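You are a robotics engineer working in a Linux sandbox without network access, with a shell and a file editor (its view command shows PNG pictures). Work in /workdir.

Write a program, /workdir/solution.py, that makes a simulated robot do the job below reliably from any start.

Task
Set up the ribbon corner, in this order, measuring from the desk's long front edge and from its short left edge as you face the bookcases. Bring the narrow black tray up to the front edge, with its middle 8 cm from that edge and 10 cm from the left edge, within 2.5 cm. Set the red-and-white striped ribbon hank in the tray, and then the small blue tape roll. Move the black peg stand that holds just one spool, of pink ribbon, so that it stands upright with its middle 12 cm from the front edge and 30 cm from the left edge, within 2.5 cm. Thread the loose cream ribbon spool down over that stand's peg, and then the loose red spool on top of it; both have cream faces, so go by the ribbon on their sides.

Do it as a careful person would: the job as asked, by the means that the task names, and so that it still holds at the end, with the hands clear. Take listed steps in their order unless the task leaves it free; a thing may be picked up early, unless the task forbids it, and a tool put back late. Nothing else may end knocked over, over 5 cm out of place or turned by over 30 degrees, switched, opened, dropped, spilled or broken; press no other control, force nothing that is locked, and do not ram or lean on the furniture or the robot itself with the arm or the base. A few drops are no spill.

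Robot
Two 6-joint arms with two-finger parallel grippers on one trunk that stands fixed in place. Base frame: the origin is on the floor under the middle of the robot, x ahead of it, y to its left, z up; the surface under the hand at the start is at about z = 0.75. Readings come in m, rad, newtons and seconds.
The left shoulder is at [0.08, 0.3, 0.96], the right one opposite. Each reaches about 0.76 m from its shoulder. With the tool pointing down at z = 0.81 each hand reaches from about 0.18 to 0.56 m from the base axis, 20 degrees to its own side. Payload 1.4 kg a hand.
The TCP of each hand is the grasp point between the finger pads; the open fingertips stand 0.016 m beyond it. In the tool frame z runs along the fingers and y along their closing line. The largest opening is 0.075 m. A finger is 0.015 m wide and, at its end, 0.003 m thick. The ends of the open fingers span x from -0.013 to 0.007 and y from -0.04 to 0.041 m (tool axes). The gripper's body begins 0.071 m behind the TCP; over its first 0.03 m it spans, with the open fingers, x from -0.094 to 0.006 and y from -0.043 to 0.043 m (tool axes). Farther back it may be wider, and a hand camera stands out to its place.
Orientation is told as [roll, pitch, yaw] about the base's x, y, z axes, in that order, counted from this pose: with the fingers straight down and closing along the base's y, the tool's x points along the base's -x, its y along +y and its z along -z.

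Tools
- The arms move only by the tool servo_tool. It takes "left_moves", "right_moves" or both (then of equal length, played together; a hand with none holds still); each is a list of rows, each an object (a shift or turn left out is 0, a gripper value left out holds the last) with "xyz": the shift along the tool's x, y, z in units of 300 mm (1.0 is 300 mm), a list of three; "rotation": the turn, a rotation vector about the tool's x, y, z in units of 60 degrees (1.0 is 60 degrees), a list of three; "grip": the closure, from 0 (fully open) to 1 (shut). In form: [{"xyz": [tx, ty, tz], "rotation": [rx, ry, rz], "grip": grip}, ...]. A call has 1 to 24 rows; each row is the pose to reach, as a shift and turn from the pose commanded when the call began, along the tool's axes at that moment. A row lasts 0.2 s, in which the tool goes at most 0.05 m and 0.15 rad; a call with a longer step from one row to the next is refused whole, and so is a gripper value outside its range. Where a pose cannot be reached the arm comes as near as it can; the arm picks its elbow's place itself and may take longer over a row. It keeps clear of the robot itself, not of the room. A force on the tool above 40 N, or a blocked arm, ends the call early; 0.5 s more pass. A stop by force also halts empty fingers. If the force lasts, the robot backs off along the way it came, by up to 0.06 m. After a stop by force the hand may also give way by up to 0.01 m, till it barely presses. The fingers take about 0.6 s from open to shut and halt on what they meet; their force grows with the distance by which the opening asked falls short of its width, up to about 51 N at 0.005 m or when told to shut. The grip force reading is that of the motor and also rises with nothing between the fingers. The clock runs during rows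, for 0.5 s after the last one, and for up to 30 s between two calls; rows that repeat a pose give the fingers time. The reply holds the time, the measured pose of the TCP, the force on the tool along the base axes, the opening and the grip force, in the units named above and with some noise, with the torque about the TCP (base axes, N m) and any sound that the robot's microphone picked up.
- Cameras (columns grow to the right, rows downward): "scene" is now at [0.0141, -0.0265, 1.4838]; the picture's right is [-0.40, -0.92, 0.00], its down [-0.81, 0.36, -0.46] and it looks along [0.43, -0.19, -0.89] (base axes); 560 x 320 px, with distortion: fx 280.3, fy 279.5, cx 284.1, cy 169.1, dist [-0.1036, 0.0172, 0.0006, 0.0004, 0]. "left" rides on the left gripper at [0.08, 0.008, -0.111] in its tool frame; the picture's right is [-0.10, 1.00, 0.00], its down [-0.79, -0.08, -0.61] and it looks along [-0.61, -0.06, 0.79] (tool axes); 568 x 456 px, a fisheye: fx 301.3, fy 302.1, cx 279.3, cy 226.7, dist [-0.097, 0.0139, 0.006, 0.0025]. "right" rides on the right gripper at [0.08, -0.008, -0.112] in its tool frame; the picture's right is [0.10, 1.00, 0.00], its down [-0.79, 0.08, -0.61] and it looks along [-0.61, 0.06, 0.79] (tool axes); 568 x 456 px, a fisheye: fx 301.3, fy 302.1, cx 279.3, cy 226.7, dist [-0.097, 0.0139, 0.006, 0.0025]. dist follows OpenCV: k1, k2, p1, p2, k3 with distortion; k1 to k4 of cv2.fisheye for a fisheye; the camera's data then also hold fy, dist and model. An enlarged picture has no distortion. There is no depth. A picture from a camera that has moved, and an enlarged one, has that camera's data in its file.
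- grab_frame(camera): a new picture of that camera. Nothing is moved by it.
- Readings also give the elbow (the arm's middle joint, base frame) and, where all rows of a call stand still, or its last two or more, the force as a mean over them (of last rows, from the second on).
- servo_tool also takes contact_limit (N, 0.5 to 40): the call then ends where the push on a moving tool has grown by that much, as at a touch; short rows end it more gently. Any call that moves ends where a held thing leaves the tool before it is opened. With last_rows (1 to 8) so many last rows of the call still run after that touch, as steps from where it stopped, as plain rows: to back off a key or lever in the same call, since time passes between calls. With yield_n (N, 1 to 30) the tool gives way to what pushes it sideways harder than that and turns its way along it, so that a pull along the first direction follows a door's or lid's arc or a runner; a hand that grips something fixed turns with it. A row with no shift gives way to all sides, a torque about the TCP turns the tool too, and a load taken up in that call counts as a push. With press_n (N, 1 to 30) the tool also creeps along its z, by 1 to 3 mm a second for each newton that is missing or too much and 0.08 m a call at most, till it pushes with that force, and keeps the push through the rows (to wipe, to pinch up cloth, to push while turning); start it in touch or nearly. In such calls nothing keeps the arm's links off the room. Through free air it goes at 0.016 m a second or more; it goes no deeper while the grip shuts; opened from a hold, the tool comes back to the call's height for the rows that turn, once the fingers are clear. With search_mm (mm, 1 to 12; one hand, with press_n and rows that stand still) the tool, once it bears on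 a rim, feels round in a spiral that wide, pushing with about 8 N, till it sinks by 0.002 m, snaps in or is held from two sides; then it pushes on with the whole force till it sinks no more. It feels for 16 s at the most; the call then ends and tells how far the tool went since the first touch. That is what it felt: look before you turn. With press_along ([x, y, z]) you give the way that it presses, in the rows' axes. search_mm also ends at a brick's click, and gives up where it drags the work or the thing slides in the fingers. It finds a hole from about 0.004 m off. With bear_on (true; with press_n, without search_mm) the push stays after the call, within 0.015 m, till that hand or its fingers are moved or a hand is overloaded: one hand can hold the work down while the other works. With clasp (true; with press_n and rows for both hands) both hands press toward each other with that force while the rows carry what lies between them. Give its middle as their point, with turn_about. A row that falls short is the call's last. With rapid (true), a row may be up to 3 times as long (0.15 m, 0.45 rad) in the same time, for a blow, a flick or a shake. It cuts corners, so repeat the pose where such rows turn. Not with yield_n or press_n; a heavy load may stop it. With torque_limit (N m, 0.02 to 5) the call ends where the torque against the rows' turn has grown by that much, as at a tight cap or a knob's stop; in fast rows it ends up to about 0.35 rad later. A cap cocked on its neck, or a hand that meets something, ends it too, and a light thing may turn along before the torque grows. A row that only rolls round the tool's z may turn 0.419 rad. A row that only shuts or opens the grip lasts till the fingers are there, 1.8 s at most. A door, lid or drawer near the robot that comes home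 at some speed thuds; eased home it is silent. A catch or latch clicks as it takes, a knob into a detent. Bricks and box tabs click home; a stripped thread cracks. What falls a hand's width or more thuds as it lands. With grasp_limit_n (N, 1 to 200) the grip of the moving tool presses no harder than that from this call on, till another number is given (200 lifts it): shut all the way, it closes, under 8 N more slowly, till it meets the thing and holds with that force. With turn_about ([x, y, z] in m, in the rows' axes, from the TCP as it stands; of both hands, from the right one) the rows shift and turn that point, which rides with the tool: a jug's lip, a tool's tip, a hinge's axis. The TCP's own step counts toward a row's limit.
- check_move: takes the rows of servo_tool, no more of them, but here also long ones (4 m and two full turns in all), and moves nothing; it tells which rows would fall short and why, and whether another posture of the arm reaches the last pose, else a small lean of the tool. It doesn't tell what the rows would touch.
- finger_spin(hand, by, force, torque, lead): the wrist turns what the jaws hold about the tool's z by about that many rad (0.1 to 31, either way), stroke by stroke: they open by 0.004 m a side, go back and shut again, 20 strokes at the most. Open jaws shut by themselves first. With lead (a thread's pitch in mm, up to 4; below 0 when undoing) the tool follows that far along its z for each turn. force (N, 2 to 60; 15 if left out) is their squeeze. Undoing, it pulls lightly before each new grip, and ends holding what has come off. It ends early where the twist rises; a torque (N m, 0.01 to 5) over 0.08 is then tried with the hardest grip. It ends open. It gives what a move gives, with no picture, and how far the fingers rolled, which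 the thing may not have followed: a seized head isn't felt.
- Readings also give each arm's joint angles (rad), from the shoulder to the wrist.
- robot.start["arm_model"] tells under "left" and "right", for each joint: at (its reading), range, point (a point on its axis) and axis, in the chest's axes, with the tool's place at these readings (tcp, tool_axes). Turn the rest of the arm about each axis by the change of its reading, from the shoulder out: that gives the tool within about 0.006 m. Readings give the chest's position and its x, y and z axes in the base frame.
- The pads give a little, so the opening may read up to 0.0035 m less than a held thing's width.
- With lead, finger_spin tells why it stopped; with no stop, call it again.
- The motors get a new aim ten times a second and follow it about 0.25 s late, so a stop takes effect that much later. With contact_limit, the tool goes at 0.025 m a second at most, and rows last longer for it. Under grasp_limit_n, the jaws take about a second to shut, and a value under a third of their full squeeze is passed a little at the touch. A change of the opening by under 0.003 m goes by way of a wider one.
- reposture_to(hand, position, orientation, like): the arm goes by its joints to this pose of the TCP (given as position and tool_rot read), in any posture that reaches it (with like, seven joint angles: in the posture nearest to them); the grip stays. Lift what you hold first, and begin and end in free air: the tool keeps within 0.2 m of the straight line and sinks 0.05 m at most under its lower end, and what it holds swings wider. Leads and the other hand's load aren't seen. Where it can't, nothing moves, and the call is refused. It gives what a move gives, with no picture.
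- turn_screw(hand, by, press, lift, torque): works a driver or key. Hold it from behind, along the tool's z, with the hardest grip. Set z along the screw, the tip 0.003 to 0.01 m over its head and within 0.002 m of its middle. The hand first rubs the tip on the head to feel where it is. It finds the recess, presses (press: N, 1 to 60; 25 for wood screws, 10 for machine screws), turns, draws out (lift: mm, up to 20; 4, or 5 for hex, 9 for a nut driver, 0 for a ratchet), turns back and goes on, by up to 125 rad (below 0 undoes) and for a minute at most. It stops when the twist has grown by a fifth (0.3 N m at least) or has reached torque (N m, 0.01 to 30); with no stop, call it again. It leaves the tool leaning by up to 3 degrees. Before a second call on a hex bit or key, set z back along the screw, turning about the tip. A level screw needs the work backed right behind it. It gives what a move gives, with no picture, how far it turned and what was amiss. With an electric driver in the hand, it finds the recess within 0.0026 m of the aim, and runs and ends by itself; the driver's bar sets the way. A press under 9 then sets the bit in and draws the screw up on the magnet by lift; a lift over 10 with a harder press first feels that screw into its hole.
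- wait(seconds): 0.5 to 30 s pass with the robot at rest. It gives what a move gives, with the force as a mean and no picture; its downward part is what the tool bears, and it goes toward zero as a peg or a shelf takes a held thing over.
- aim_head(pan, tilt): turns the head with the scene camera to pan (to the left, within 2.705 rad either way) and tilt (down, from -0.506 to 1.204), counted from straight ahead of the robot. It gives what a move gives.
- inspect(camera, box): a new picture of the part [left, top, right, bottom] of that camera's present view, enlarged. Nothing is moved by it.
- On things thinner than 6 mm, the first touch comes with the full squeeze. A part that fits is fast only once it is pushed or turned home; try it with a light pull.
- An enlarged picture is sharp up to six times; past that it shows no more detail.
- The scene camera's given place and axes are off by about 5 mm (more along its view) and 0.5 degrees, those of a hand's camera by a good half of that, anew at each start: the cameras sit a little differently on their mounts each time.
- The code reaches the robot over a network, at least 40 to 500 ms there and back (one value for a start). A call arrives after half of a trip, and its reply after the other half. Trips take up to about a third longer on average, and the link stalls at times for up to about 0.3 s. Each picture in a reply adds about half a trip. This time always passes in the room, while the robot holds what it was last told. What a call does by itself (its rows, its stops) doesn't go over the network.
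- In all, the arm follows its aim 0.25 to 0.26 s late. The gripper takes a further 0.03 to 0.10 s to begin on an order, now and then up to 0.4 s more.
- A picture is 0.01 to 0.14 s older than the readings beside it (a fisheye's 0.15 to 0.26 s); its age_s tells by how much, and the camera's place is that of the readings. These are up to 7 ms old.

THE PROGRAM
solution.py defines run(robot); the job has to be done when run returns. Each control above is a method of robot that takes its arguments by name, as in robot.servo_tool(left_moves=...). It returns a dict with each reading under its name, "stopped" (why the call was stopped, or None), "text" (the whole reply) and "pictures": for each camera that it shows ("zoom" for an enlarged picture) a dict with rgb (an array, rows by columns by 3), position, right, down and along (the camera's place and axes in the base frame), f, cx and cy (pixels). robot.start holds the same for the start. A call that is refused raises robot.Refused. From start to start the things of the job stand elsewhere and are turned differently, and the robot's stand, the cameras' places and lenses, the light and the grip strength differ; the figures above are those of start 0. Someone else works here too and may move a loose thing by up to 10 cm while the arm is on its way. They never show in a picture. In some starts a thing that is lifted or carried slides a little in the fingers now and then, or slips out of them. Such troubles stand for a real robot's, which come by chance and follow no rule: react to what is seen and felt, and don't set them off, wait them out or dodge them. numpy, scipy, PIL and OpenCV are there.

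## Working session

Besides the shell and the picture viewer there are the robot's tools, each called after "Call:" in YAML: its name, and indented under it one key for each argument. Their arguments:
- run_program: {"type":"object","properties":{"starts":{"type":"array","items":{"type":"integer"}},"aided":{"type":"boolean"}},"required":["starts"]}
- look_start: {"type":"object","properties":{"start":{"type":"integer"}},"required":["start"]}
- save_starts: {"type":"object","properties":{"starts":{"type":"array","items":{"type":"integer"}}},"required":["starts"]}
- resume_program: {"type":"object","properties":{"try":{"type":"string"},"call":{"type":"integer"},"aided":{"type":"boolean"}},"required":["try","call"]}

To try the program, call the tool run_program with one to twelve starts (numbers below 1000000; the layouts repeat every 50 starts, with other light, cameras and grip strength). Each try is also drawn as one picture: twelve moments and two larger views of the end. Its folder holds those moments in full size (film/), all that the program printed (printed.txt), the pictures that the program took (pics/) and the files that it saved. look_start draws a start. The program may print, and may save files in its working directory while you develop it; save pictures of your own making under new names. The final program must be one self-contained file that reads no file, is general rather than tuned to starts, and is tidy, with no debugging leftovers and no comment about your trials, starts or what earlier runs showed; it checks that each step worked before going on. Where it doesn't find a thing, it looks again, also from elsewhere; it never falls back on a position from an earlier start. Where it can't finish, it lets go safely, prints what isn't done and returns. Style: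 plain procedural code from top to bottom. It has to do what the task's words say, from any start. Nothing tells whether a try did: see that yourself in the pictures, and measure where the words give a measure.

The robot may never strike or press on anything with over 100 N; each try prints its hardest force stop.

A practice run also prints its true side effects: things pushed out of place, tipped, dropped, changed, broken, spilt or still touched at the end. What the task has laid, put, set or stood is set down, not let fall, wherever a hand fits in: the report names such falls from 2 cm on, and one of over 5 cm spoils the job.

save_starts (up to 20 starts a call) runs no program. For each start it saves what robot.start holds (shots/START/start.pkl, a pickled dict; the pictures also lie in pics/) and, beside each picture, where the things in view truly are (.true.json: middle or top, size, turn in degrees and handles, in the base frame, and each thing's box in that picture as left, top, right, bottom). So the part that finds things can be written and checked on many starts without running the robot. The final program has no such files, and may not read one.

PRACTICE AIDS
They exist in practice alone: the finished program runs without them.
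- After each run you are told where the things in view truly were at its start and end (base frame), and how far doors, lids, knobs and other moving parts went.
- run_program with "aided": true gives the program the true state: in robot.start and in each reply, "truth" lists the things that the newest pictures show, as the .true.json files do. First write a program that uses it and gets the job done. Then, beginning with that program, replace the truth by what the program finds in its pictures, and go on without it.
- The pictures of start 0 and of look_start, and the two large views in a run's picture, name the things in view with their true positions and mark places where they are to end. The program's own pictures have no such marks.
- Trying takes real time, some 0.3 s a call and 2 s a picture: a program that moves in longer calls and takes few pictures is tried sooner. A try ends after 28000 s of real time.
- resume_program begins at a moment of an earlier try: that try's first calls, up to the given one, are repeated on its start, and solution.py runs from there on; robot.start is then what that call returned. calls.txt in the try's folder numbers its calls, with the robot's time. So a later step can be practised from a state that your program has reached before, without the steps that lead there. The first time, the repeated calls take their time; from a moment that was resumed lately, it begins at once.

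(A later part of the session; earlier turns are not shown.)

Call:
run_program:
  starts: [0]

```text
start 0: the program ran to its end; ended at 424 s after 295 calls; force stops 0; side effects: none; picture: runs/017_start0/film.png
truly, at the start (base frame, m): ribbon tray middle [0.437, 0.101, 0.758], turned 0.0 degrees; white packing desk middle [0.755, -0.95, 0.375], turned -90.0 degrees; striped ribbon hank middle [0.577, 0.169, 0.757], turned 132.0 degrees; ribbon tray top [0.437, 0.101, 0.754], turned 0.0 degrees; washi tape roll middle [0.48, -0.032, 0.758], turned 129.0 degrees; tall ribbon stand middle [0.563, -0.115, 0.82], turned -112.0 degrees; ribbon spool middle [0.507, -0.239, 0.762], turned -133.0 degrees; ribbon spool middle [0.401, -0.202, 0.762], turned 84.0 degrees; sheet of tissue paper middle [0.405, -0.44, 0.75], its own corners [[0.305, -0.315, 0.75], [0.305, -0.565, 0.75], [0.505, -0.565, 0.75], [0.505, -0.315, 0.75]], 100% lying open; ribbon spool middle [0.563, -0.115, 0.77], turned -112.0 degrees; flat yellow parcel middle [0.703, -0.478, 0.757], turned -32.0 degrees; flat pink parcel middle [0.708, -0.484, 0.764], turned -31.0 degrees; bubble wrap sheet middle [0.699, -0.495, 0.752], turned -90.0 degrees; small filled mailer middle [0.748, -0.477, 0.833], turned -90.0 degrees; crumpled filled mailer middle [0.826, -0.288, 0.85], turned -90.0 degrees
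truly, at the end (base frame, m): ribbon tray middle [0.356, 0.103, 0.758], turned -1.0 degrees; white packing desk middle [0.755, -0.95, 0.375], turned -90.0 degrees; striped ribbon hank middle [0.576, 0.167, 0.757], turned 130.0 degrees; ribbon tray top [0.356, 0.103, 0.754], turned -1.0 degrees; washi tape roll middle [0.48, -0.032, 0.758], turned 129.0 degrees; tall ribbon stand middle [0.563, -0.115, 0.82], turned -112.0 degrees; ribbon spool middle [0.507, -0.239, 0.762], turned -133.0 degrees; ribbon spool middle [0.401, -0.202, 0.762], turned 84.0 degrees; sheet of tissue paper middle [0.405, -0.44, 0.75], its own corners [[0.305, -0.315, 0.75], [0.305, -0.565, 0.75], [0.505, -0.565, 0.75], [0.505, -0.315, 0.75]], 100% lying open; flat yellow parcel middle [0.703, -0.478, 0.757], turned -32.0 degrees; flat pink parcel middle [0.708, -0.484, 0.764], turned -31.0 degrees; bubble wrap sheet middle [0.699, -0.495, 0.752], turned -90.0 degrees; ribbon spool middle [0.563, -0.115, 0.77], turned -112.0 degrees; small filled mailer middle [0.748, -0.477, 0.833], turned -90.0 degrees
Trying again: the hank does not go into the tray
Trying again: the hank does not go into the tray
Trying again: the hank does not go into the tray
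Trying again: the hank does not go into the tray
Not done: hank, roll, stand, cream spool, red spool
```

```bash
cd /workdir; grep -v "snap\|  = " runs/017_start0/dev_log.txt | cut -c1-150 | sed -n '/STEP hank/,$p' | grep -v "rel stand\|rel red\|red spool:\|stand: tilt" | head -90; ls runs/017_start0/*.pkl
```

```text
  60.4 STEP hank
  60.4  plan hank: cost 0.32 left pick [ 0.589  0.167  0.77  -0.868  0.489  0.   ] place [ 0.368  0.056  0.774 -0.013  0.489  0.   ] width 0.027
  60.4  travel left to [ 0.589  0.167  0.822 -0.868  0.489  0.   ] z=0.921 stops=2 cost=0.37
  67.1    rel tray [ 120.8 -184.1    7.4] zoom=False
  67.1    rel hank [36.5  6.3 57.5] zoom=False
  67.1    hank: tilt [ 0.1 -0. ] pos [ 1.2 -7.7  2.4] rows=5 chi=2
  67.1    tray: tilt [1.7 0.8] pos [-10.8 -20.1  -4.9] rows=5 chi=7
  67.1   look left: ['tray', 'hank'] errors [-0.2  0.1 -0.3  1.5 -0.   1.8] [14.8  3.6  0. ]
  69.3    rel hank [20.2  5.1 34.9] zoom=False
  69.3    hank: tilt [ 0.1 -0.3] pos [-1.1 -2.1  0.4] rows=5 chi=1
  69.3   look left: ['hank'] errors [-0.3  0.1 -0.2  1.4 -0.   1.8] [14.7  2.9  0. ]
  80.0   settle left n=6 miss=[-0.9  0.1 -1. ] twist=0.1
  80.0    rel hank [13.  -1.  27.6] zoom=False
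  80.0    hank: tilt [ 0.2 -0.6] pos [-0.3  1.4 -0.4] rows=5 chi=0
  80.0   look left: ['hank'] errors [-0.2  0.1 -0.2  1.4 -0.   1.8] [14.5  3.   0. ]
  80.0   over rim: miss [-0.1 -1.3  0.8]
  82.3   lower left miss=[-1.8  0.1 -2.7] F=[0.7, 0.9, 1.9]
  83.9   lower left miss=[ 2.5 -0.5  2.9] F=[-6.3, 0.9, 0.2]
  85.2   settle left n=1 miss=[-0.8 -0.4 -0.7] twist=0.1
  85.2    rel hank [ 4.7 -1.4 13.8] zoom=False
  85.2    hank: tilt [ 0.5 -0.7] pos [-0.2  1.9  1.1] rows=5 chi=1
  85.2   look left: ['stand', 'hank'] errors [-0.1  0.  -0.2  1.4  0.   1.7] [14.3  3.   0.1]
  85.2    rel hank [ 5.4 -1.  12. ] zoom=True
  85.2    hank: tilt [ 0.2 -0.4] pos [ 0.6 -1.3 -0.9] rows=5 chi=0
  85.2   look left: ['hank'] errors [-0.2  0.1 -0.2  1.4  0.   1.7] [14.7  2.9 -0. ]
  85.2   at grip: seen=True miss [ 0.5 -1.5  0.5]
  88.8   shut: 0.0241 force 29.7
  90.5    in hand hank: [-0.2 -0.9 -0.2] rot [ 2.5 -0.2  1.3] at [ 5.6 -0.9 11.6]
  90.5  travel left to [0.369 0.056 0.805 0.016 0.489 0.03 ] z=0.805 stops=2 cost=0.27
  97.5    in hand hank: [ 0.5 -0.  -0.7] rot [-0.2  0.2  0.1] at [ 6.1 -0.9 10.9]
  97.5    rel tray [21.6 39.3 42.1] zoom=False
  97.5    tray: tilt [-0.9  0.1] pos [ 6.9 19.  -4.2] rows=3 chi=5
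  97.5   look left: ['tray', 'stand', 'red spool'] errors [ 0.   0.2 -0.1  1.3  0.7  1.5] [14.2 -0.2 -0.3]
  97.5   over compartment: [ 9.6 20.2 31.1]
 101.9   settle left n=2 miss=[-0.1  0.5  0.5] twist=0.2
 101.9    rel tray [ 5.9 60.6 31.7] zoom=False
 101.9    tray: tilt [-0.3  0.1] pos [-0.3  0.2 -1.6] rows=5 chi=1
 101.9   look left: ['tray', 'red spool'] errors [-0.2  0.2  0.1  1.3  0.4  1.4] [15.   2.4 -0.4]
 101.9   over compartment: [ 0.1 -0.4 14. ]
 104.1   lower left miss=[-1.2  1.8 -4.5] F=[-1.6, 1.6, 4.8]
 104.1    rel tray [ 5.7 61.  30. ] zoom=False
 104.1    tray: tilt [-0.1 -0.2] pos [-1.8  2.8 -1.2] rows=5 chi=2
 104.1   look left: ['tray', 'red spool'] errors [-0.1  0.1  0.1  1.4  0.2  1.6] [15.   2.1 -0.1]
 104.1   over compartment: [ 0.3 -0.4 13.2]
 107.4   settle left n=2 miss=[ 0.1 -0.  -0.2] twist=0.3
 107.4    rel tray [ 5.7 60.1 32.6] zoom=False
 107.4    tray: tilt [-0.1 -0.5] pos [-0.3  0.1 -1.6] rows=5 chi=1
 107.4   look left: ['tray', 'red spool'] errors [-0.1  0.1  0.1  1.4 -0.   1.6] [15.1  2.  -0. ]
 107.4   over compartment: [-0.6  0.2 15.4]
 109.6   lower left miss=[-1.   0.9 -5.1] F=[-1.8, 2.3, 5.5]
 109.6    rel tray [ 5.7 60.9 30.7] zoom=False
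 109.6    tray: tilt [-0.1 -0.4] pos [-0.8  0.6 -0.2] rows=5 chi=1
 109.6   look left: ['tray', 'red spool'] errors [ 0.1  0.1 -0.   1.5 -0.   1.8] [14.9  0.7  0.1]
 109.6   over compartment: [ 0.3 -0.3 13.2]
 118.0   settle left n=6 miss=[ 0.4 -0.4  1. ] twist=0.3
 118.0    rel tray [ 5.  59.5 32. ] zoom=False
 118.0    tray: tilt [ 0.2 -0.5] pos [-0.3  0.4 -1.4] rows=5 chi=1
 118.0   look left: ['tray', 'red spool'] errors [ 0.1  0.2  0.   1.6 -0.1  1.8] [15.  -0.3  0.2]
 118.0   over compartment: [-0.6  0.8 13.8]
 124.0   settle left n=4 miss=[ 0.  -0.2  0.2] twist=0.2
 124.0    rel tray [ 6.2 59.7 32.8] zoom=False
 124.0    tray: tilt [ 0.  -0.7] pos [-0.3  0.2 -1.2] rows=5 chi=1
 124.0   look left: ['tray', 'red spool'] errors [ 0.1  0.2  0.   1.6 -0.1  1.8] [15.  -0.7  0.2]
 124.0   over compartment: [-0.4  0.4 14.9]
 126.1   lower left miss=[ 0.6 -0.2 -5. ] F=[-2.2, 1.1, 5.3]
 126.1    rel tray [ 4.9 60.2 31.2] zoom=False
 126.1    tray: tilt [ 0.  -0.7] pos [-0.1  0.6 -0.6] rows=5 chi=1
 126.1   look left: ['tray', 'red spool'] errors [ 0.1  0.2 -0.   1.7 -0.1  1.9] [15.1 -1.2  0.2]
 126.1   over compartment: [-0.3  0.  13.1]
 126.1 SETBACK the hank does not go into the tray
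 126.1  travel left to [ 0.59   0.167  0.791 -0.853  0.491  0.003] z=0.806 stops=2 cost=0.33
 134.9   settle left n=1 miss=[-1.2  0.5 -2.2] twist=0.3
 139.4  travel left to [ 0.33  0.43  0.92 -0.   -0.    0.  ] z=0.920 stops=2 cost=0.37
 145.1 STEP hank
 145.1  plan hank: cost 0.33 left pick [ 0.589  0.166  0.77  -0.892  0.489  0.   ] place [ 0.371  0.053  0.774 -0.001  0.489  0.   ] width 0.027
 145.1  travel left to [ 0.589  0.166  0.822 -0.892  0.489  0.   ] z=0.920 stops=2 cost=0.37
 151.6    rel tray [ 101.6 -208.4   16.9] zoom=False
 151.6    rel hank [29.7 -1.3 61.1] zoom=False
 151.6    hank: tilt [ 0.5 -1.2] pos [1.3 1.7 1.9] rows=5 chi=0
 151.6    tray: tilt [ 0.5 -0.1] pos [-3.5 -4.3 -3. ] rows=5 chi=0
 151.6   look left: ['tray', 'hank'] errors [ 0.3  0.1 -0.2  1.7 -0.   1.5] [14.2 -1.3 -0. ]
 153.8    rel hank [18.9 -0.1 36.3] zoom=False
 153.8    hank: tilt [ 0.  -0.8] pos [-0.5  0.5  0.7] rows=5 chi=0
 153.8   look left: ['hank'] errors [ 0.3 -0.  -0.2  1.7 -0.   1.5] [13.9 -1.6 -0.1]
 160.3   settle left n=3 miss=[-1.1 -0.  -0.6] twist=0.1
 160.3    rel hank [14.1 -0.5 27.1] zoom=False
 160.3    hank: tilt [ 0.1 -1. ] pos [-0.1  0.1  0.2] rows=5 chi=0
 160.3   look left: ['hank'] errors [ 0.4 -0.  -0.2  1.7 -0.1  1.4] [13.8 -1.7 -0.1]
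 160.3   over rim: miss [ 0.9 -0.9  0.4]
 162.7   lower left miss=[-0.9  0.8 -2.2] F=[0.2, 0.7, 2.2]
runs/017_start0/view_006.pkl
runs/017_start0/view_007.pkl
runs/017_start0/view_009.pkl
runs/017_start0/view_016.pkl
runs/017_start0/view_017.pkl
runs/017_start0/view_018.pkl
runs/017_start0/view_032.pkl
runs/017_start0/view_033.pkl
runs/017_start0/view_034.pkl
runs/017_start0/view_048.pkl
runs/017_start0/view_049.pkl
runs/017_start0/view_050.pkl
runs/017_start0/view_064.pkl
runs/017_start0/view_065.pkl
runs/017_start0/view_066.pkl
runs/017_start0/view_080.pkl
runs/017_start0/view_081.pkl
runs/017_start0/view_083.pkl
```

```bash
cd /workdir; ls; ls dev runs | head -100; wc -l dev/p*.py
```

```text
dev
pics
runs
shots
solution.py
start0
view
dev:
base.py
build.py
devlog.py
ed.py
exp1.py
exp2.py
exp3.py
exp4.py
exp5.py
exp6.py
exp7.py
p1_geom.py
p2_fit.py
p3_find.py
p4_arm.py
p5_move.py
p6_look.py
p7_plan.py
p8_task.py
sh.py
t1.py
t10.py
t11.py
t12.py
t13.py
t14.py
t15.py
t16.py
t17.py
t18.py
t19.py
t2.py
t20.py
t21.py
t3.py
t4.py
t5.py
t6.py
t7.py
t8.py
t9.py
tools.py
v1.py
v2.py

runs:
002_start7
004_start0
005_start0
006_start19
007_start19
008_start1
009_start0
010_start0
010_start3
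011_start0
012_start0
013_start0
014_start0
015_start0
016_start0
017_start0
  166 dev/p1_geom.py
  232 dev/p2_fit.py
  156 dev/p3_find.py
  129 dev/p4_arm.py
  161 dev/p5_move.py
  239 dev/p6_look.py
  100 dev/p7_plan.py
  360 dev/p8_task.py
 1543 total
```

```bash
cd /workdir; cat dev/p1_geom.py dev/p2_fit.py
```

```text
"""Sets up the ribbon corner: tray, hank, tape roll, peg stand and two spools."""
from functools import partial
from itertools import product

import cv2
import numpy as np
from scipy.spatial import cKDTree
from scipy.spatial.transform import Rotation

UP = np.array([0.0, 0.0, 1.0])
TOOL_DOWN = np.diag([-1.0, 1.0, -1.0])
DESK_Z = 0.75

# Places on the desk count from its front left corner: x away from the front edge, y to the left.
GOALS = {"tray": (0.08, -0.10), "stand": (0.12, -0.30)}
WORK_AREA = (0.58, 0.66)
LOOKOUTS = ((0.05, -0.12), (0.05, -0.4), (0.2, -0.12), (0.2, -0.4))
SPOOLS = ("cream spool", "red spool")
NAMES = ("tray", "hank", "roll", "stand", *SPOOLS)
PARCEL_HEIGHT = 0.22
ROUNDS = 6

# Sizes of the things, in metres.
TRAY_SIZE = np.array([0.0557, 0.135, 0.0165])
TRAY_FLOOR, TRAY_WALL, TRAY_DIVIDER = 0.004, 0.003, 0.0224
HANK_SIZE = np.array([0.047, 0.027, 0.015])
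HANK_ROUNDING, STRIPE_WIDTH, STRIPE_START, STRIPE_SLANT = 0.0042, 0.00618, -0.0191, 0.21
ROLL_RADIUS, ROLL_BORE, ROLL_HEIGHT = 0.0175, 0.0119, 0.0158
SPOOL_RADIUS, SPOOL_BORE, SPOOL_HEIGHT, RIBBON_RADIUS = 0.034, 0.0054, 0.023, 0.032
PEG_RADIUS, STAND_HEIGHT, STAND_FOOT = 0.004, 0.14, 0.008
STACK_BASE = STAND_FOOT + SPOOL_HEIGHT
TRAY_CORNER, TRAY_UNDER, TRAY_LIP = 0.008, 0.0045, 0.0008


# ---------------------------------------------------------------- geometry

def norm(v):
    return np.linalg.norm(v, axis=-1)


def unit(v):
    return v / np.maximum(norm(v), 1e-12)[..., None]


def turn(vector):
    return Rotation.from_rotvec(vector).as_matrix()


def turn_vector(matrix):
    return Rotation.from_matrix(matrix).as_rotvec()


def turn_onto(a, b):
    """The shortest rotation that takes direction a to direction b."""
    axis = np.cross(a, b)
    return turn(unit(axis) * np.arctan2(norm(axis), a @ b))


def angle_between(a, b):
    return np.arctan2(norm(np.cross(a, b)), a @ b)


def frame(rotation, position):
    result = np.eye(4)
    result[:3, :3], result[:3, 3] = rotation, position
    return result


def upright(position, yaw=0.0):
    return frame(turn(UP * yaw), position)


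def yaw_of(pose):
    return np.arctan2(pose[1, 0] - pose[0, 1], pose[0, 0] + pose[1, 1])


def shifted(pose, shift):
    return frame(pose[:3, :3], pose[:3, 3] + shift)


def inverse(pose):
    return frame(pose[:3, :3].T, -pose[:3, :3].T @ pose[:3, 3])


def apply(pose, points):
    return np.asarray(points) @ pose[:3, :3].T + pose[:3, 3]


def ring(radius, z, count=48):
    a = (np.arange(count) + 0.5) * 2 * np.pi / count
    return np.column_stack([radius * np.cos(a), radius * np.sin(a), np.full(count, z)])


def rounded_outline(half_x, half_y, radius, z):
    circle = ring(radius, z, 24)
    return circle + np.sign(circle) * [half_x - radius, half_y - radius, 0]


# ---------------------------------------------------------------- cameras

def camera_axes(view):
    return np.array([view["right"], view["down"], view["along"]])


def moved_view(view, pose):
    right, down, along = camera_axes(view) @ pose[:3, :3].T
    return dict(view, position=apply(pose, view["position"]), right=right, down=down, along=along)


def project(view, points):
    local = (np.asarray(points, float) - view["position"]) @ camera_axes(view).T
    x, y, z = local[..., 0], local[..., 1], local[..., 2]
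    if view.get("model") == "fisheye":
        off_axis = np.maximum(np.hypot(x, y), 1e-12)
        a = np.arctan2(off_axis, z)
        gain = a * np.polyval([*view["dist"][::-1], 1.0], a * a) / off_axis
        x, y = x * gain, y * gain
    else:
        x, y = x / np.maximum(z, 1e-3), y / np.maximum(z, 1e-3)
        if view.get("model") == "radial":
            k1, k2, p1, p2, k3 = view["dist"]
            r2 = x * x + y * y
            gain = np.polyval([k3, k2, k1, 1.0], r2)
            x, y = (x * gain + 2 * p1 * x * y + p2 * (r2 + 2 * x * x),
                    y * gain + p1 * (r2 + 2 * y * y) + 2 * p2 * x * y)
    return np.stack([view["f"] * x + view["cx"], view.get("fy", view["f"]) * y + view["cy"]], -1)


def sight_line(view, pixel):
    """The direction in which a pixel looks."""
    matrix = np.array([[view["f"], 0, view["cx"]], [0, view.get("fy", view["f"]), view["cy"]], [0, 0, 1.0]])
    pixel = np.array([[pixel]], float)
    if view.get("model") == "fisheye":
        xy = cv2.fisheye.undistortPoints(pixel, matrix, np.array(view["dist"], float))
    else:
        xy = cv2.undistortPoints(pixel, matrix, np.array(view.get("dist", np.zeros(5)), float))
    return unit(np.append(xy.ravel(), 1.0) @ camera_axes(view))


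def point_at_height(view, pixel, z):
    ray = sight_line(view, pixel)
    return view["position"] + ray * (z - view["position"][2]) / min(ray[2], -1e-3)


def sample(image, pixels):
    pixels = np.asarray(pixels, np.float32)
    grid = pixels.reshape(pixels.shape[0], -1, 2)
    values = cv2.remap(image, grid[..., 0], grid[..., 1], cv2.INTER_LINEAR, borderMode=cv2.BORDER_REPLICATE)
    return values.reshape(pixels.shape[:-1] + image.shape[2:])


def in_picture(view, pixels, border=2):
    height, width = view["rgb"].shape[:2]
    return np.all((pixels >= border) & (pixels <= [width - 1 - border, height - 1 - border]), axis=-1)


def hide(view, parts):
    """Marks the pixels that these convex parts cover, so that no edge is sought there."""
    for points in parts:
        points = points[(points - view["position"]) @ view["along"] > 0.01]
        if len(points) > 2:
            hull = cv2.convexHull(np.clip(project(view, points), -5000, 5000).round().astype(np.int32))
            cv2.fillConvexPoly(view["hidden"], hull, 1)
            cv2.polylines(view["hidden"], [hull], True, 1, 5)


# ---------------------------------------------------------------- shapes and their edges

DARK, RED, BLUE, CREAM = range(4)


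def prepared(picture):
    """The picture with its colours measured against the white desk, as four layers."""
    view = dict(picture)
    rgb = cv2.GaussianBlur(picture["rgb"].astype(np.float32), (0, 0), 0.7)
    thinned = rgb[::4, ::4].reshape(-1, 3)
    light = thinned.mean(1)
    bright = thinned[light >= 0.6 * np.percentile(light, 90)]
    tint = bright / np.maximum(bright.mean(1, keepdims=True), 1.0)
    plain = norm(tint - np.median(tint, axis=0))
    view["white"] = np.maximum(np.median(bright[plain <= np.median(plain)], axis=0), 1.0)
    r, g, b = np.moveaxis(rgb / view["white"], -1, 0)
    view["light"] = ((r + g + b) / 3).astype(np.float32)
    view["layers"] = np.stack([1 - view["light"], r - g, b - r, r - (g + b) / 2], -1).astype(np.float32)
    view["hidden"] = np.zeros(r.shape, np.uint8)
    return view


def edge_rows(points, outward, along, layer):
    """One row for each edge point: its place, the way out of the coloured side, the edge's run."""
    return np.column_stack([points, outward, along, np.full(len(points), layer)])


def silhouette(vertices, eye, spacing, layer):
    """The outline of a convex body as seen from the eye."""
    ahead = unit(vertices.mean(0) - eye)
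    rays = (vertices - eye) @ turn_onto(UP, ahead)
    flat = rays[:, :2] / np.maximum(rays[:, 2:], 1e-3)
    loop = vertices[cv2.convexHull((flat * 1000).astype(np.float32), returnPoints=False).ravel()]
    runs = np.roll(loop, -1, axis=0) - loop
    lengths = norm(np.cross(runs, ahead))
    ends = np.cumsum(lengths)
    stations = np.arange(spacing / 2, ends[-1], spacing)
    which = np.searchsorted(ends, stations)
    points = loop[which] + runs[which] * (1 - (ends[which] - stations) / lengths[which])[:, None]
    return edge_rows(points, points - vertices.mean(0), unit(runs[which]), layer)


def circle_edges(radius, z, count, layer, sense=1.0):
    points = ring(radius, z, count)
    radial = points * [1, 1, 0] / radius
    return edge_rows(points, sense * radial, np.cross(UP, radial), layer)


def tray_edges(eye):
    half = TRAY_SIZE / 2
    levels = [(-half[2], TRAY_UNDER), (0.3 * TRAY_UNDER - half[2], 0.3 * TRAY_UNDER), (TRAY_UNDER - half[2], 0.0),
              (half[2] - TRAY_LIP, 0.0), (half[2], TRAY_LIP)]
    body = [rounded_outline(half[0] - inset, half[1] - inset, TRAY_CORNER - inset, z) for z, inset in levels]
    return silhouette(np.vstack(body), eye, 0.003, DARK)


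def roll_edges(eye):
    top = ROLL_HEIGHT / 2 * (1 if eye[2] > 0 else -1)
    body = np.vstack([ring(ROLL_RADIUS, top), ring(ROLL_RADIUS, -top)])
    return np.vstack([silhouette(body, eye, 0.0015, BLUE), circle_edges(ROLL_BORE, top, 40, BLUE, -1.0)])


def hank_edges(eye, slant=STRIPE_SLANT):
    core = HANK_SIZE / 2 - HANK_ROUNDING
    ball = np.vstack([ring(np.cos(a), np.sin(a), 16) for a in np.radians(np.arange(-75, 76, 30))])
    outline = silhouette(np.sign(ball) * core + ball * HANK_ROUNDING, eye, 0.001, RED)
    band = (outline[:, 0] - slant * outline[:, 1] - STRIPE_START) / STRIPE_WIDTH
    rows = [outline[(np.abs(band % 2 - 0.5) < 0.35) & (band > 0) | (band > 6.2)]]
    girth = [(y, s * HANK_SIZE[2] / 2, 0, s) for y in np.linspace(-core[1], core[1], 7) for s in (-1, 1)]
    girth += [(s * HANK_SIZE[1] / 2, z, s, 0) for z in np.linspace(-core[2], core[2], 3) for s in (-1, 1)]
    y, z, normal_y, normal_z = np.array(girth).T
    normals = np.column_stack([0 * y, normal_y, normal_z])
    for index in range(7):
        points = np.column_stack([STRIPE_START + index * STRIPE_WIDTH + slant * y, y, z])
        outward = np.tile([1.0 if index % 2 else -1.0, 0, 0], (len(y), 1))
        along = unit(np.cross(normals, [1.0, -slant, 0]))
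        seen = (np.sum(normals * unit(eye - points), 1) > 0.25) & (np.abs(points[:, 0]) < core[0] + 0.001)
        rows.append(edge_rows(points, outward, along, RED)[seen])
    return np.vstack(rows)


def spool_edges(eye):
    top = SPOOL_HEIGHT / 2 * (1 if eye[2] > 0 else -1)
    return np.vstack([circle_edges(SPOOL_RADIUS, top, 96, CREAM), circle_edges(SPOOL_BORE, top, 24, DARK)])


def peg_edges(eye, threaded=0):
    across = unit(np.cross(UP, eye))
    heights = np.linspace(0.045 + threaded * SPOOL_HEIGHT, STAND_HEIGHT - 0.004, 24)
    rows = [edge_rows(heights[:, None] * UP + s * PEG_RADIUS * across, np.tile(s * across, (24, 1)),
                      np.tile(UP, (24, 1)), DARK) for s in (-1, 1)]
    tip = circle_edges(PEG_RADIUS, STAND_HEIGHT, 24, DARK)
    beyond = -1.0 if eye[2] > STAND_HEIGHT else 1.0
    return np.vstack(rows + [tip[beyond * (tip[:, 3:6] @ unit(eye * [1, 1, 0])) > 0.3]])


def stand_edges(eye, threaded=0):
    """The peg, the foot and, while nothing is threaded on top of it, the pink spool's face."""
    foot = circle_edges(SPOOL_RADIUS, 0.0, 72, DARK)
    rows = [peg_edges(eye, threaded), foot[np.sum(foot[:, 3:6] * unit(eye - foot[:, :3]), 1) > 0.2]]
    return np.vstack(rows if threaded else rows + [circle_edges(SPOOL_RADIUS, STACK_BASE, 72, CREAM)])


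def finger_edges(side):
    """The outline of the wide open fingers and of the gripper's body, as the hand's own camera sees it."""
    outer = np.array([[6.0, 41.0, 13.0], [6.0, 44.5, -8.0], [6.0, 47.0, -16.0], [6.0, 60.5, -48.0]]) / 1000
    inner = np.array([[-7.1, 38.2, 16.0], [-19.3, 38.2, 2.0], [-48.2, 40.1, -30.0]]) / 1000
    body = np.array([[4.0, 0.0, -73.1], [4.0, 14.0 if side == "right" else -14.0, -73.1]]) / 1000
    lines = [(body, UP)] + [(line * [1, s, 1], out) for s in (-1, 1) for line, out in ((outer, [0, s, 0]), (inner, [-1, 0, 0]))]
    return np.vstack([edge_rows(np.linspace(a, b, 12, endpoint=False), np.tile(out, (12, 1)), np.tile(unit(b - a), (12, 1)), DARK)
                      for line, out in lines for a, b in zip(line, line[1:])])


def upper_part(shape):
    """What shows of a shape that lies in the tray."""
    def edges(eye):
        rows = shape(eye)
        return rows[rows[:, 2] > 0.002]
    return edges


# ---------------------------------------------------------------- fitting a shape to a picture

def edges_in_view(view, shape, pose):
    """The shape's visible edge points: places, pixels, outward normals in the picture, layers."""
    rows = shape(apply(inverse(pose), view["position"]))
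    points = apply(pose, rows[:, :3])
    pixels = project(view, points)
    outward = project(view, points + 1e-4 * unit(rows[:, 3:6]) @ pose[:3, :3].T) - pixels
    along = unit(project(view, points + 1e-4 * rows[:, 6:9] @ pose[:3, :3].T) - pixels)
    normals = along[:, ::-1] * [1, -1]
    normals *= np.sign(np.sum(normals * outward, 1, keepdims=True))
    seen = in_picture(view, pixels)
    index = np.round(pixels[seen]).astype(int)
    seen[seen] = view["hidden"][index[:, 1], index[:, 0]] == 0
    return points[seen], pixels[seen], normals[seen], rows[seen, 9].astype(int)


def edge_strength(fall, layers):
    """How well a fall in the four layers suits each point's kind of edge; 1 is a clear edge."""
    kind = layers.reshape((-1,) + (1,) * (fall.ndim - 2))
    faint = np.hypot(fall[..., DARK] / 0.012, fall[..., CREAM] / 0.006)
    return np.select([kind == DARK, kind == RED, kind == BLUE],
                     [fall[..., DARK] / 0.04, fall[..., RED] / 0.035, fall[..., BLUE] / 0.025], faint)


def measure_edges(view, pixels, normals, layers, reach):
    """For each edge point the distance to the picture's edge along its normal, and that edge's strength."""
    steps = np.arange(-np.ceil(reach) - 1.5, np.ceil(reach) + 1.6, 0.5)
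    along = normals[:, ::-1] * [1, -1]
    spots = pixels[:, None] + steps[None, :, None] * normals[:, None]
    profile = np.mean([sample(view["layers"], spots + s * along[:, None]) for s in (-1.0, 0.0, 1.0)], axis=0)
    strength = edge_strength((profile[:, :-4] - profile[:, 4:]) / 2, layers)
    steps = steps[3:-3]
    middle = strength[:, 1:-1]
    peaks = np.where((middle >= strength[:, :-2]) & (middle > strength[:, 2:]), np.maximum(middle, 0), 0)
    best = np.argmax(np.sqrt(peaks) * np.exp(-0.7 * (steps / reach) ** 2), axis=1)
    rows = np.arange(len(best))
    before, peak, after = (strength[rows, best + k] for k in range(3))
    fine = np.clip(0.5 * (before - after) / np.minimum(before - 2 * peak + after, -1e-6), -1, 1)
    return steps[best] + 0.5 * fine, peaks[rows, best]


def pixels_per_metre(view, point):
    across = unit(np.cross(point - view["position"], view["down"]))
    return norm(project(view, point + 1e-3 * across) - project(view, point)) / 1e-3


def fit(view, shape, guess, reach=0.004, tilt=0.08, height=0.02, depth=0.05, spin=0.3):
    """Moves a shape until its edges lie on the picture's.

    Tilt, height, depth and spin say how far it may stray from the guess. Returns the pose, the share
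    of the shape's edges that the picture confirms, and the pose's covariance (turn, then shift).
    """
    pose = guess
    scale = pixels_per_metre(view, guess[:3, 3])
    ray = unit(guess[:3, 3] - view["position"])
    prior = np.diag([tilt, tilt, spin, 0.1, 0.1, height]) ** 2
    prior = np.linalg.inv(prior)
    prior[3:, 3:] += np.outer(ray, ray) / depth ** 2
    share, covariance = 0.0, np.linalg.inv(prior)
    for span in np.maximum(reach * scale * np.array([1, 1, 0.7, 0.5, 0.3, 0.2, 0.1, 0.1]), 2.0):
        points, pixels, normals, layers = edges_in_view(view, shape, pose)
        if len(points) < 12:
            return pose, 0.0, covariance
        gap, strength = measure_edges(view, pixels, normals, layers, span)
        trust = np.clip(strength - 0.3, 0, 1)
        lever = points - pose[:3, 3]
        motions = [np.cross(axis, lever) for axis in np.eye(3)] + list(np.eye(3))
        slopes = np.column_stack([np.sum((project(view, points + 1e-5 * m) - pixels) * normals, 1) / 1e-5
                                  for m in motions])
        strayed = np.concatenate([turn_vector(pose[:3, :3] @ guess[:3, :3].T), pose[:3, 3] - guess[:3, 3]])
        step = np.zeros(6)
        for width in np.geomspace(span, max(0.2 * span, 0.5), 5):
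            weight = trust / (1 + ((gap - slopes @ step) / width) ** 2) ** 2
            covariance = np.linalg.inv(slopes.T @ (slopes * weight[:, None]) + prior)
            step = covariance @ (slopes.T @ (weight * gap) - prior @ strayed)
        pose = frame(turn(step[:3]) @ pose[:3, :3], pose[:3, 3] + step[3:])
        close = np.abs(gap - slopes @ step) < max(0.7, 0.00035 * scale)
        share = np.mean(close & (strength > 0.6))
    return pose, share, covariance


def slide_to_match(view, shape, guesses, reach):
    """Tries each guess at every shift across the line of sight and returns the best match."""
    centre = guesses[0][:3, 3]
    scale = pixels_per_metre(view, centre)
    shrink = min(1.0, 1000.0 / scale)
    small = cv2.resize(view["layers"], None, fx=shrink, fy=shrink, interpolation=cv2.INTER_AREA)
    small = cv2.GaussianBlur(small, (0, 0), 0.8)
    span = int(reach * scale * shrink) + 1
    falls = [np.pad(-np.gradient(small, axis=axis), ((span, span + 1), (span, span + 1), (0, 0))) for axis in (1, 0)]
    best_score, best = -1.0, guesses[0]
    for guess in guesses:
        _, pixels, normals, layers = edges_in_view(view, shape, guess)
        if len(pixels) < 12:
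            continue
        corners = np.round((pixels + 0.5) * shrink - 0.5).astype(int)
        score = np.zeros((2 * span + 1, 2 * span + 1), np.float32)
        for (u, v), normal, layer in zip(corners, normals, layers):
            window = (slice(v, v + 2 * span + 1), slice(u, u + 2 * span + 1))
            fall = normal[0] * falls[0][window] + normal[1] * falls[1][window]
            score += np.tanh(np.maximum(edge_strength(fall[None], layer[None])[0], 0) / 2) * (0.4 if layer == CREAM else 1)
        score /= len(pixels)
        if score.max() > best_score:
            shift = (np.array(np.unravel_index(np.argmax(score), score.shape))[::-1] - span) / shrink
            ray = sight_line(view, project(view, guess[:3, 3]) + shift)
            before = guess[:3, 3] - view["position"]
            best_score, best = score.max(), frame(guess[:3, :3], view["position"] + ray * norm(before))
    return best
```

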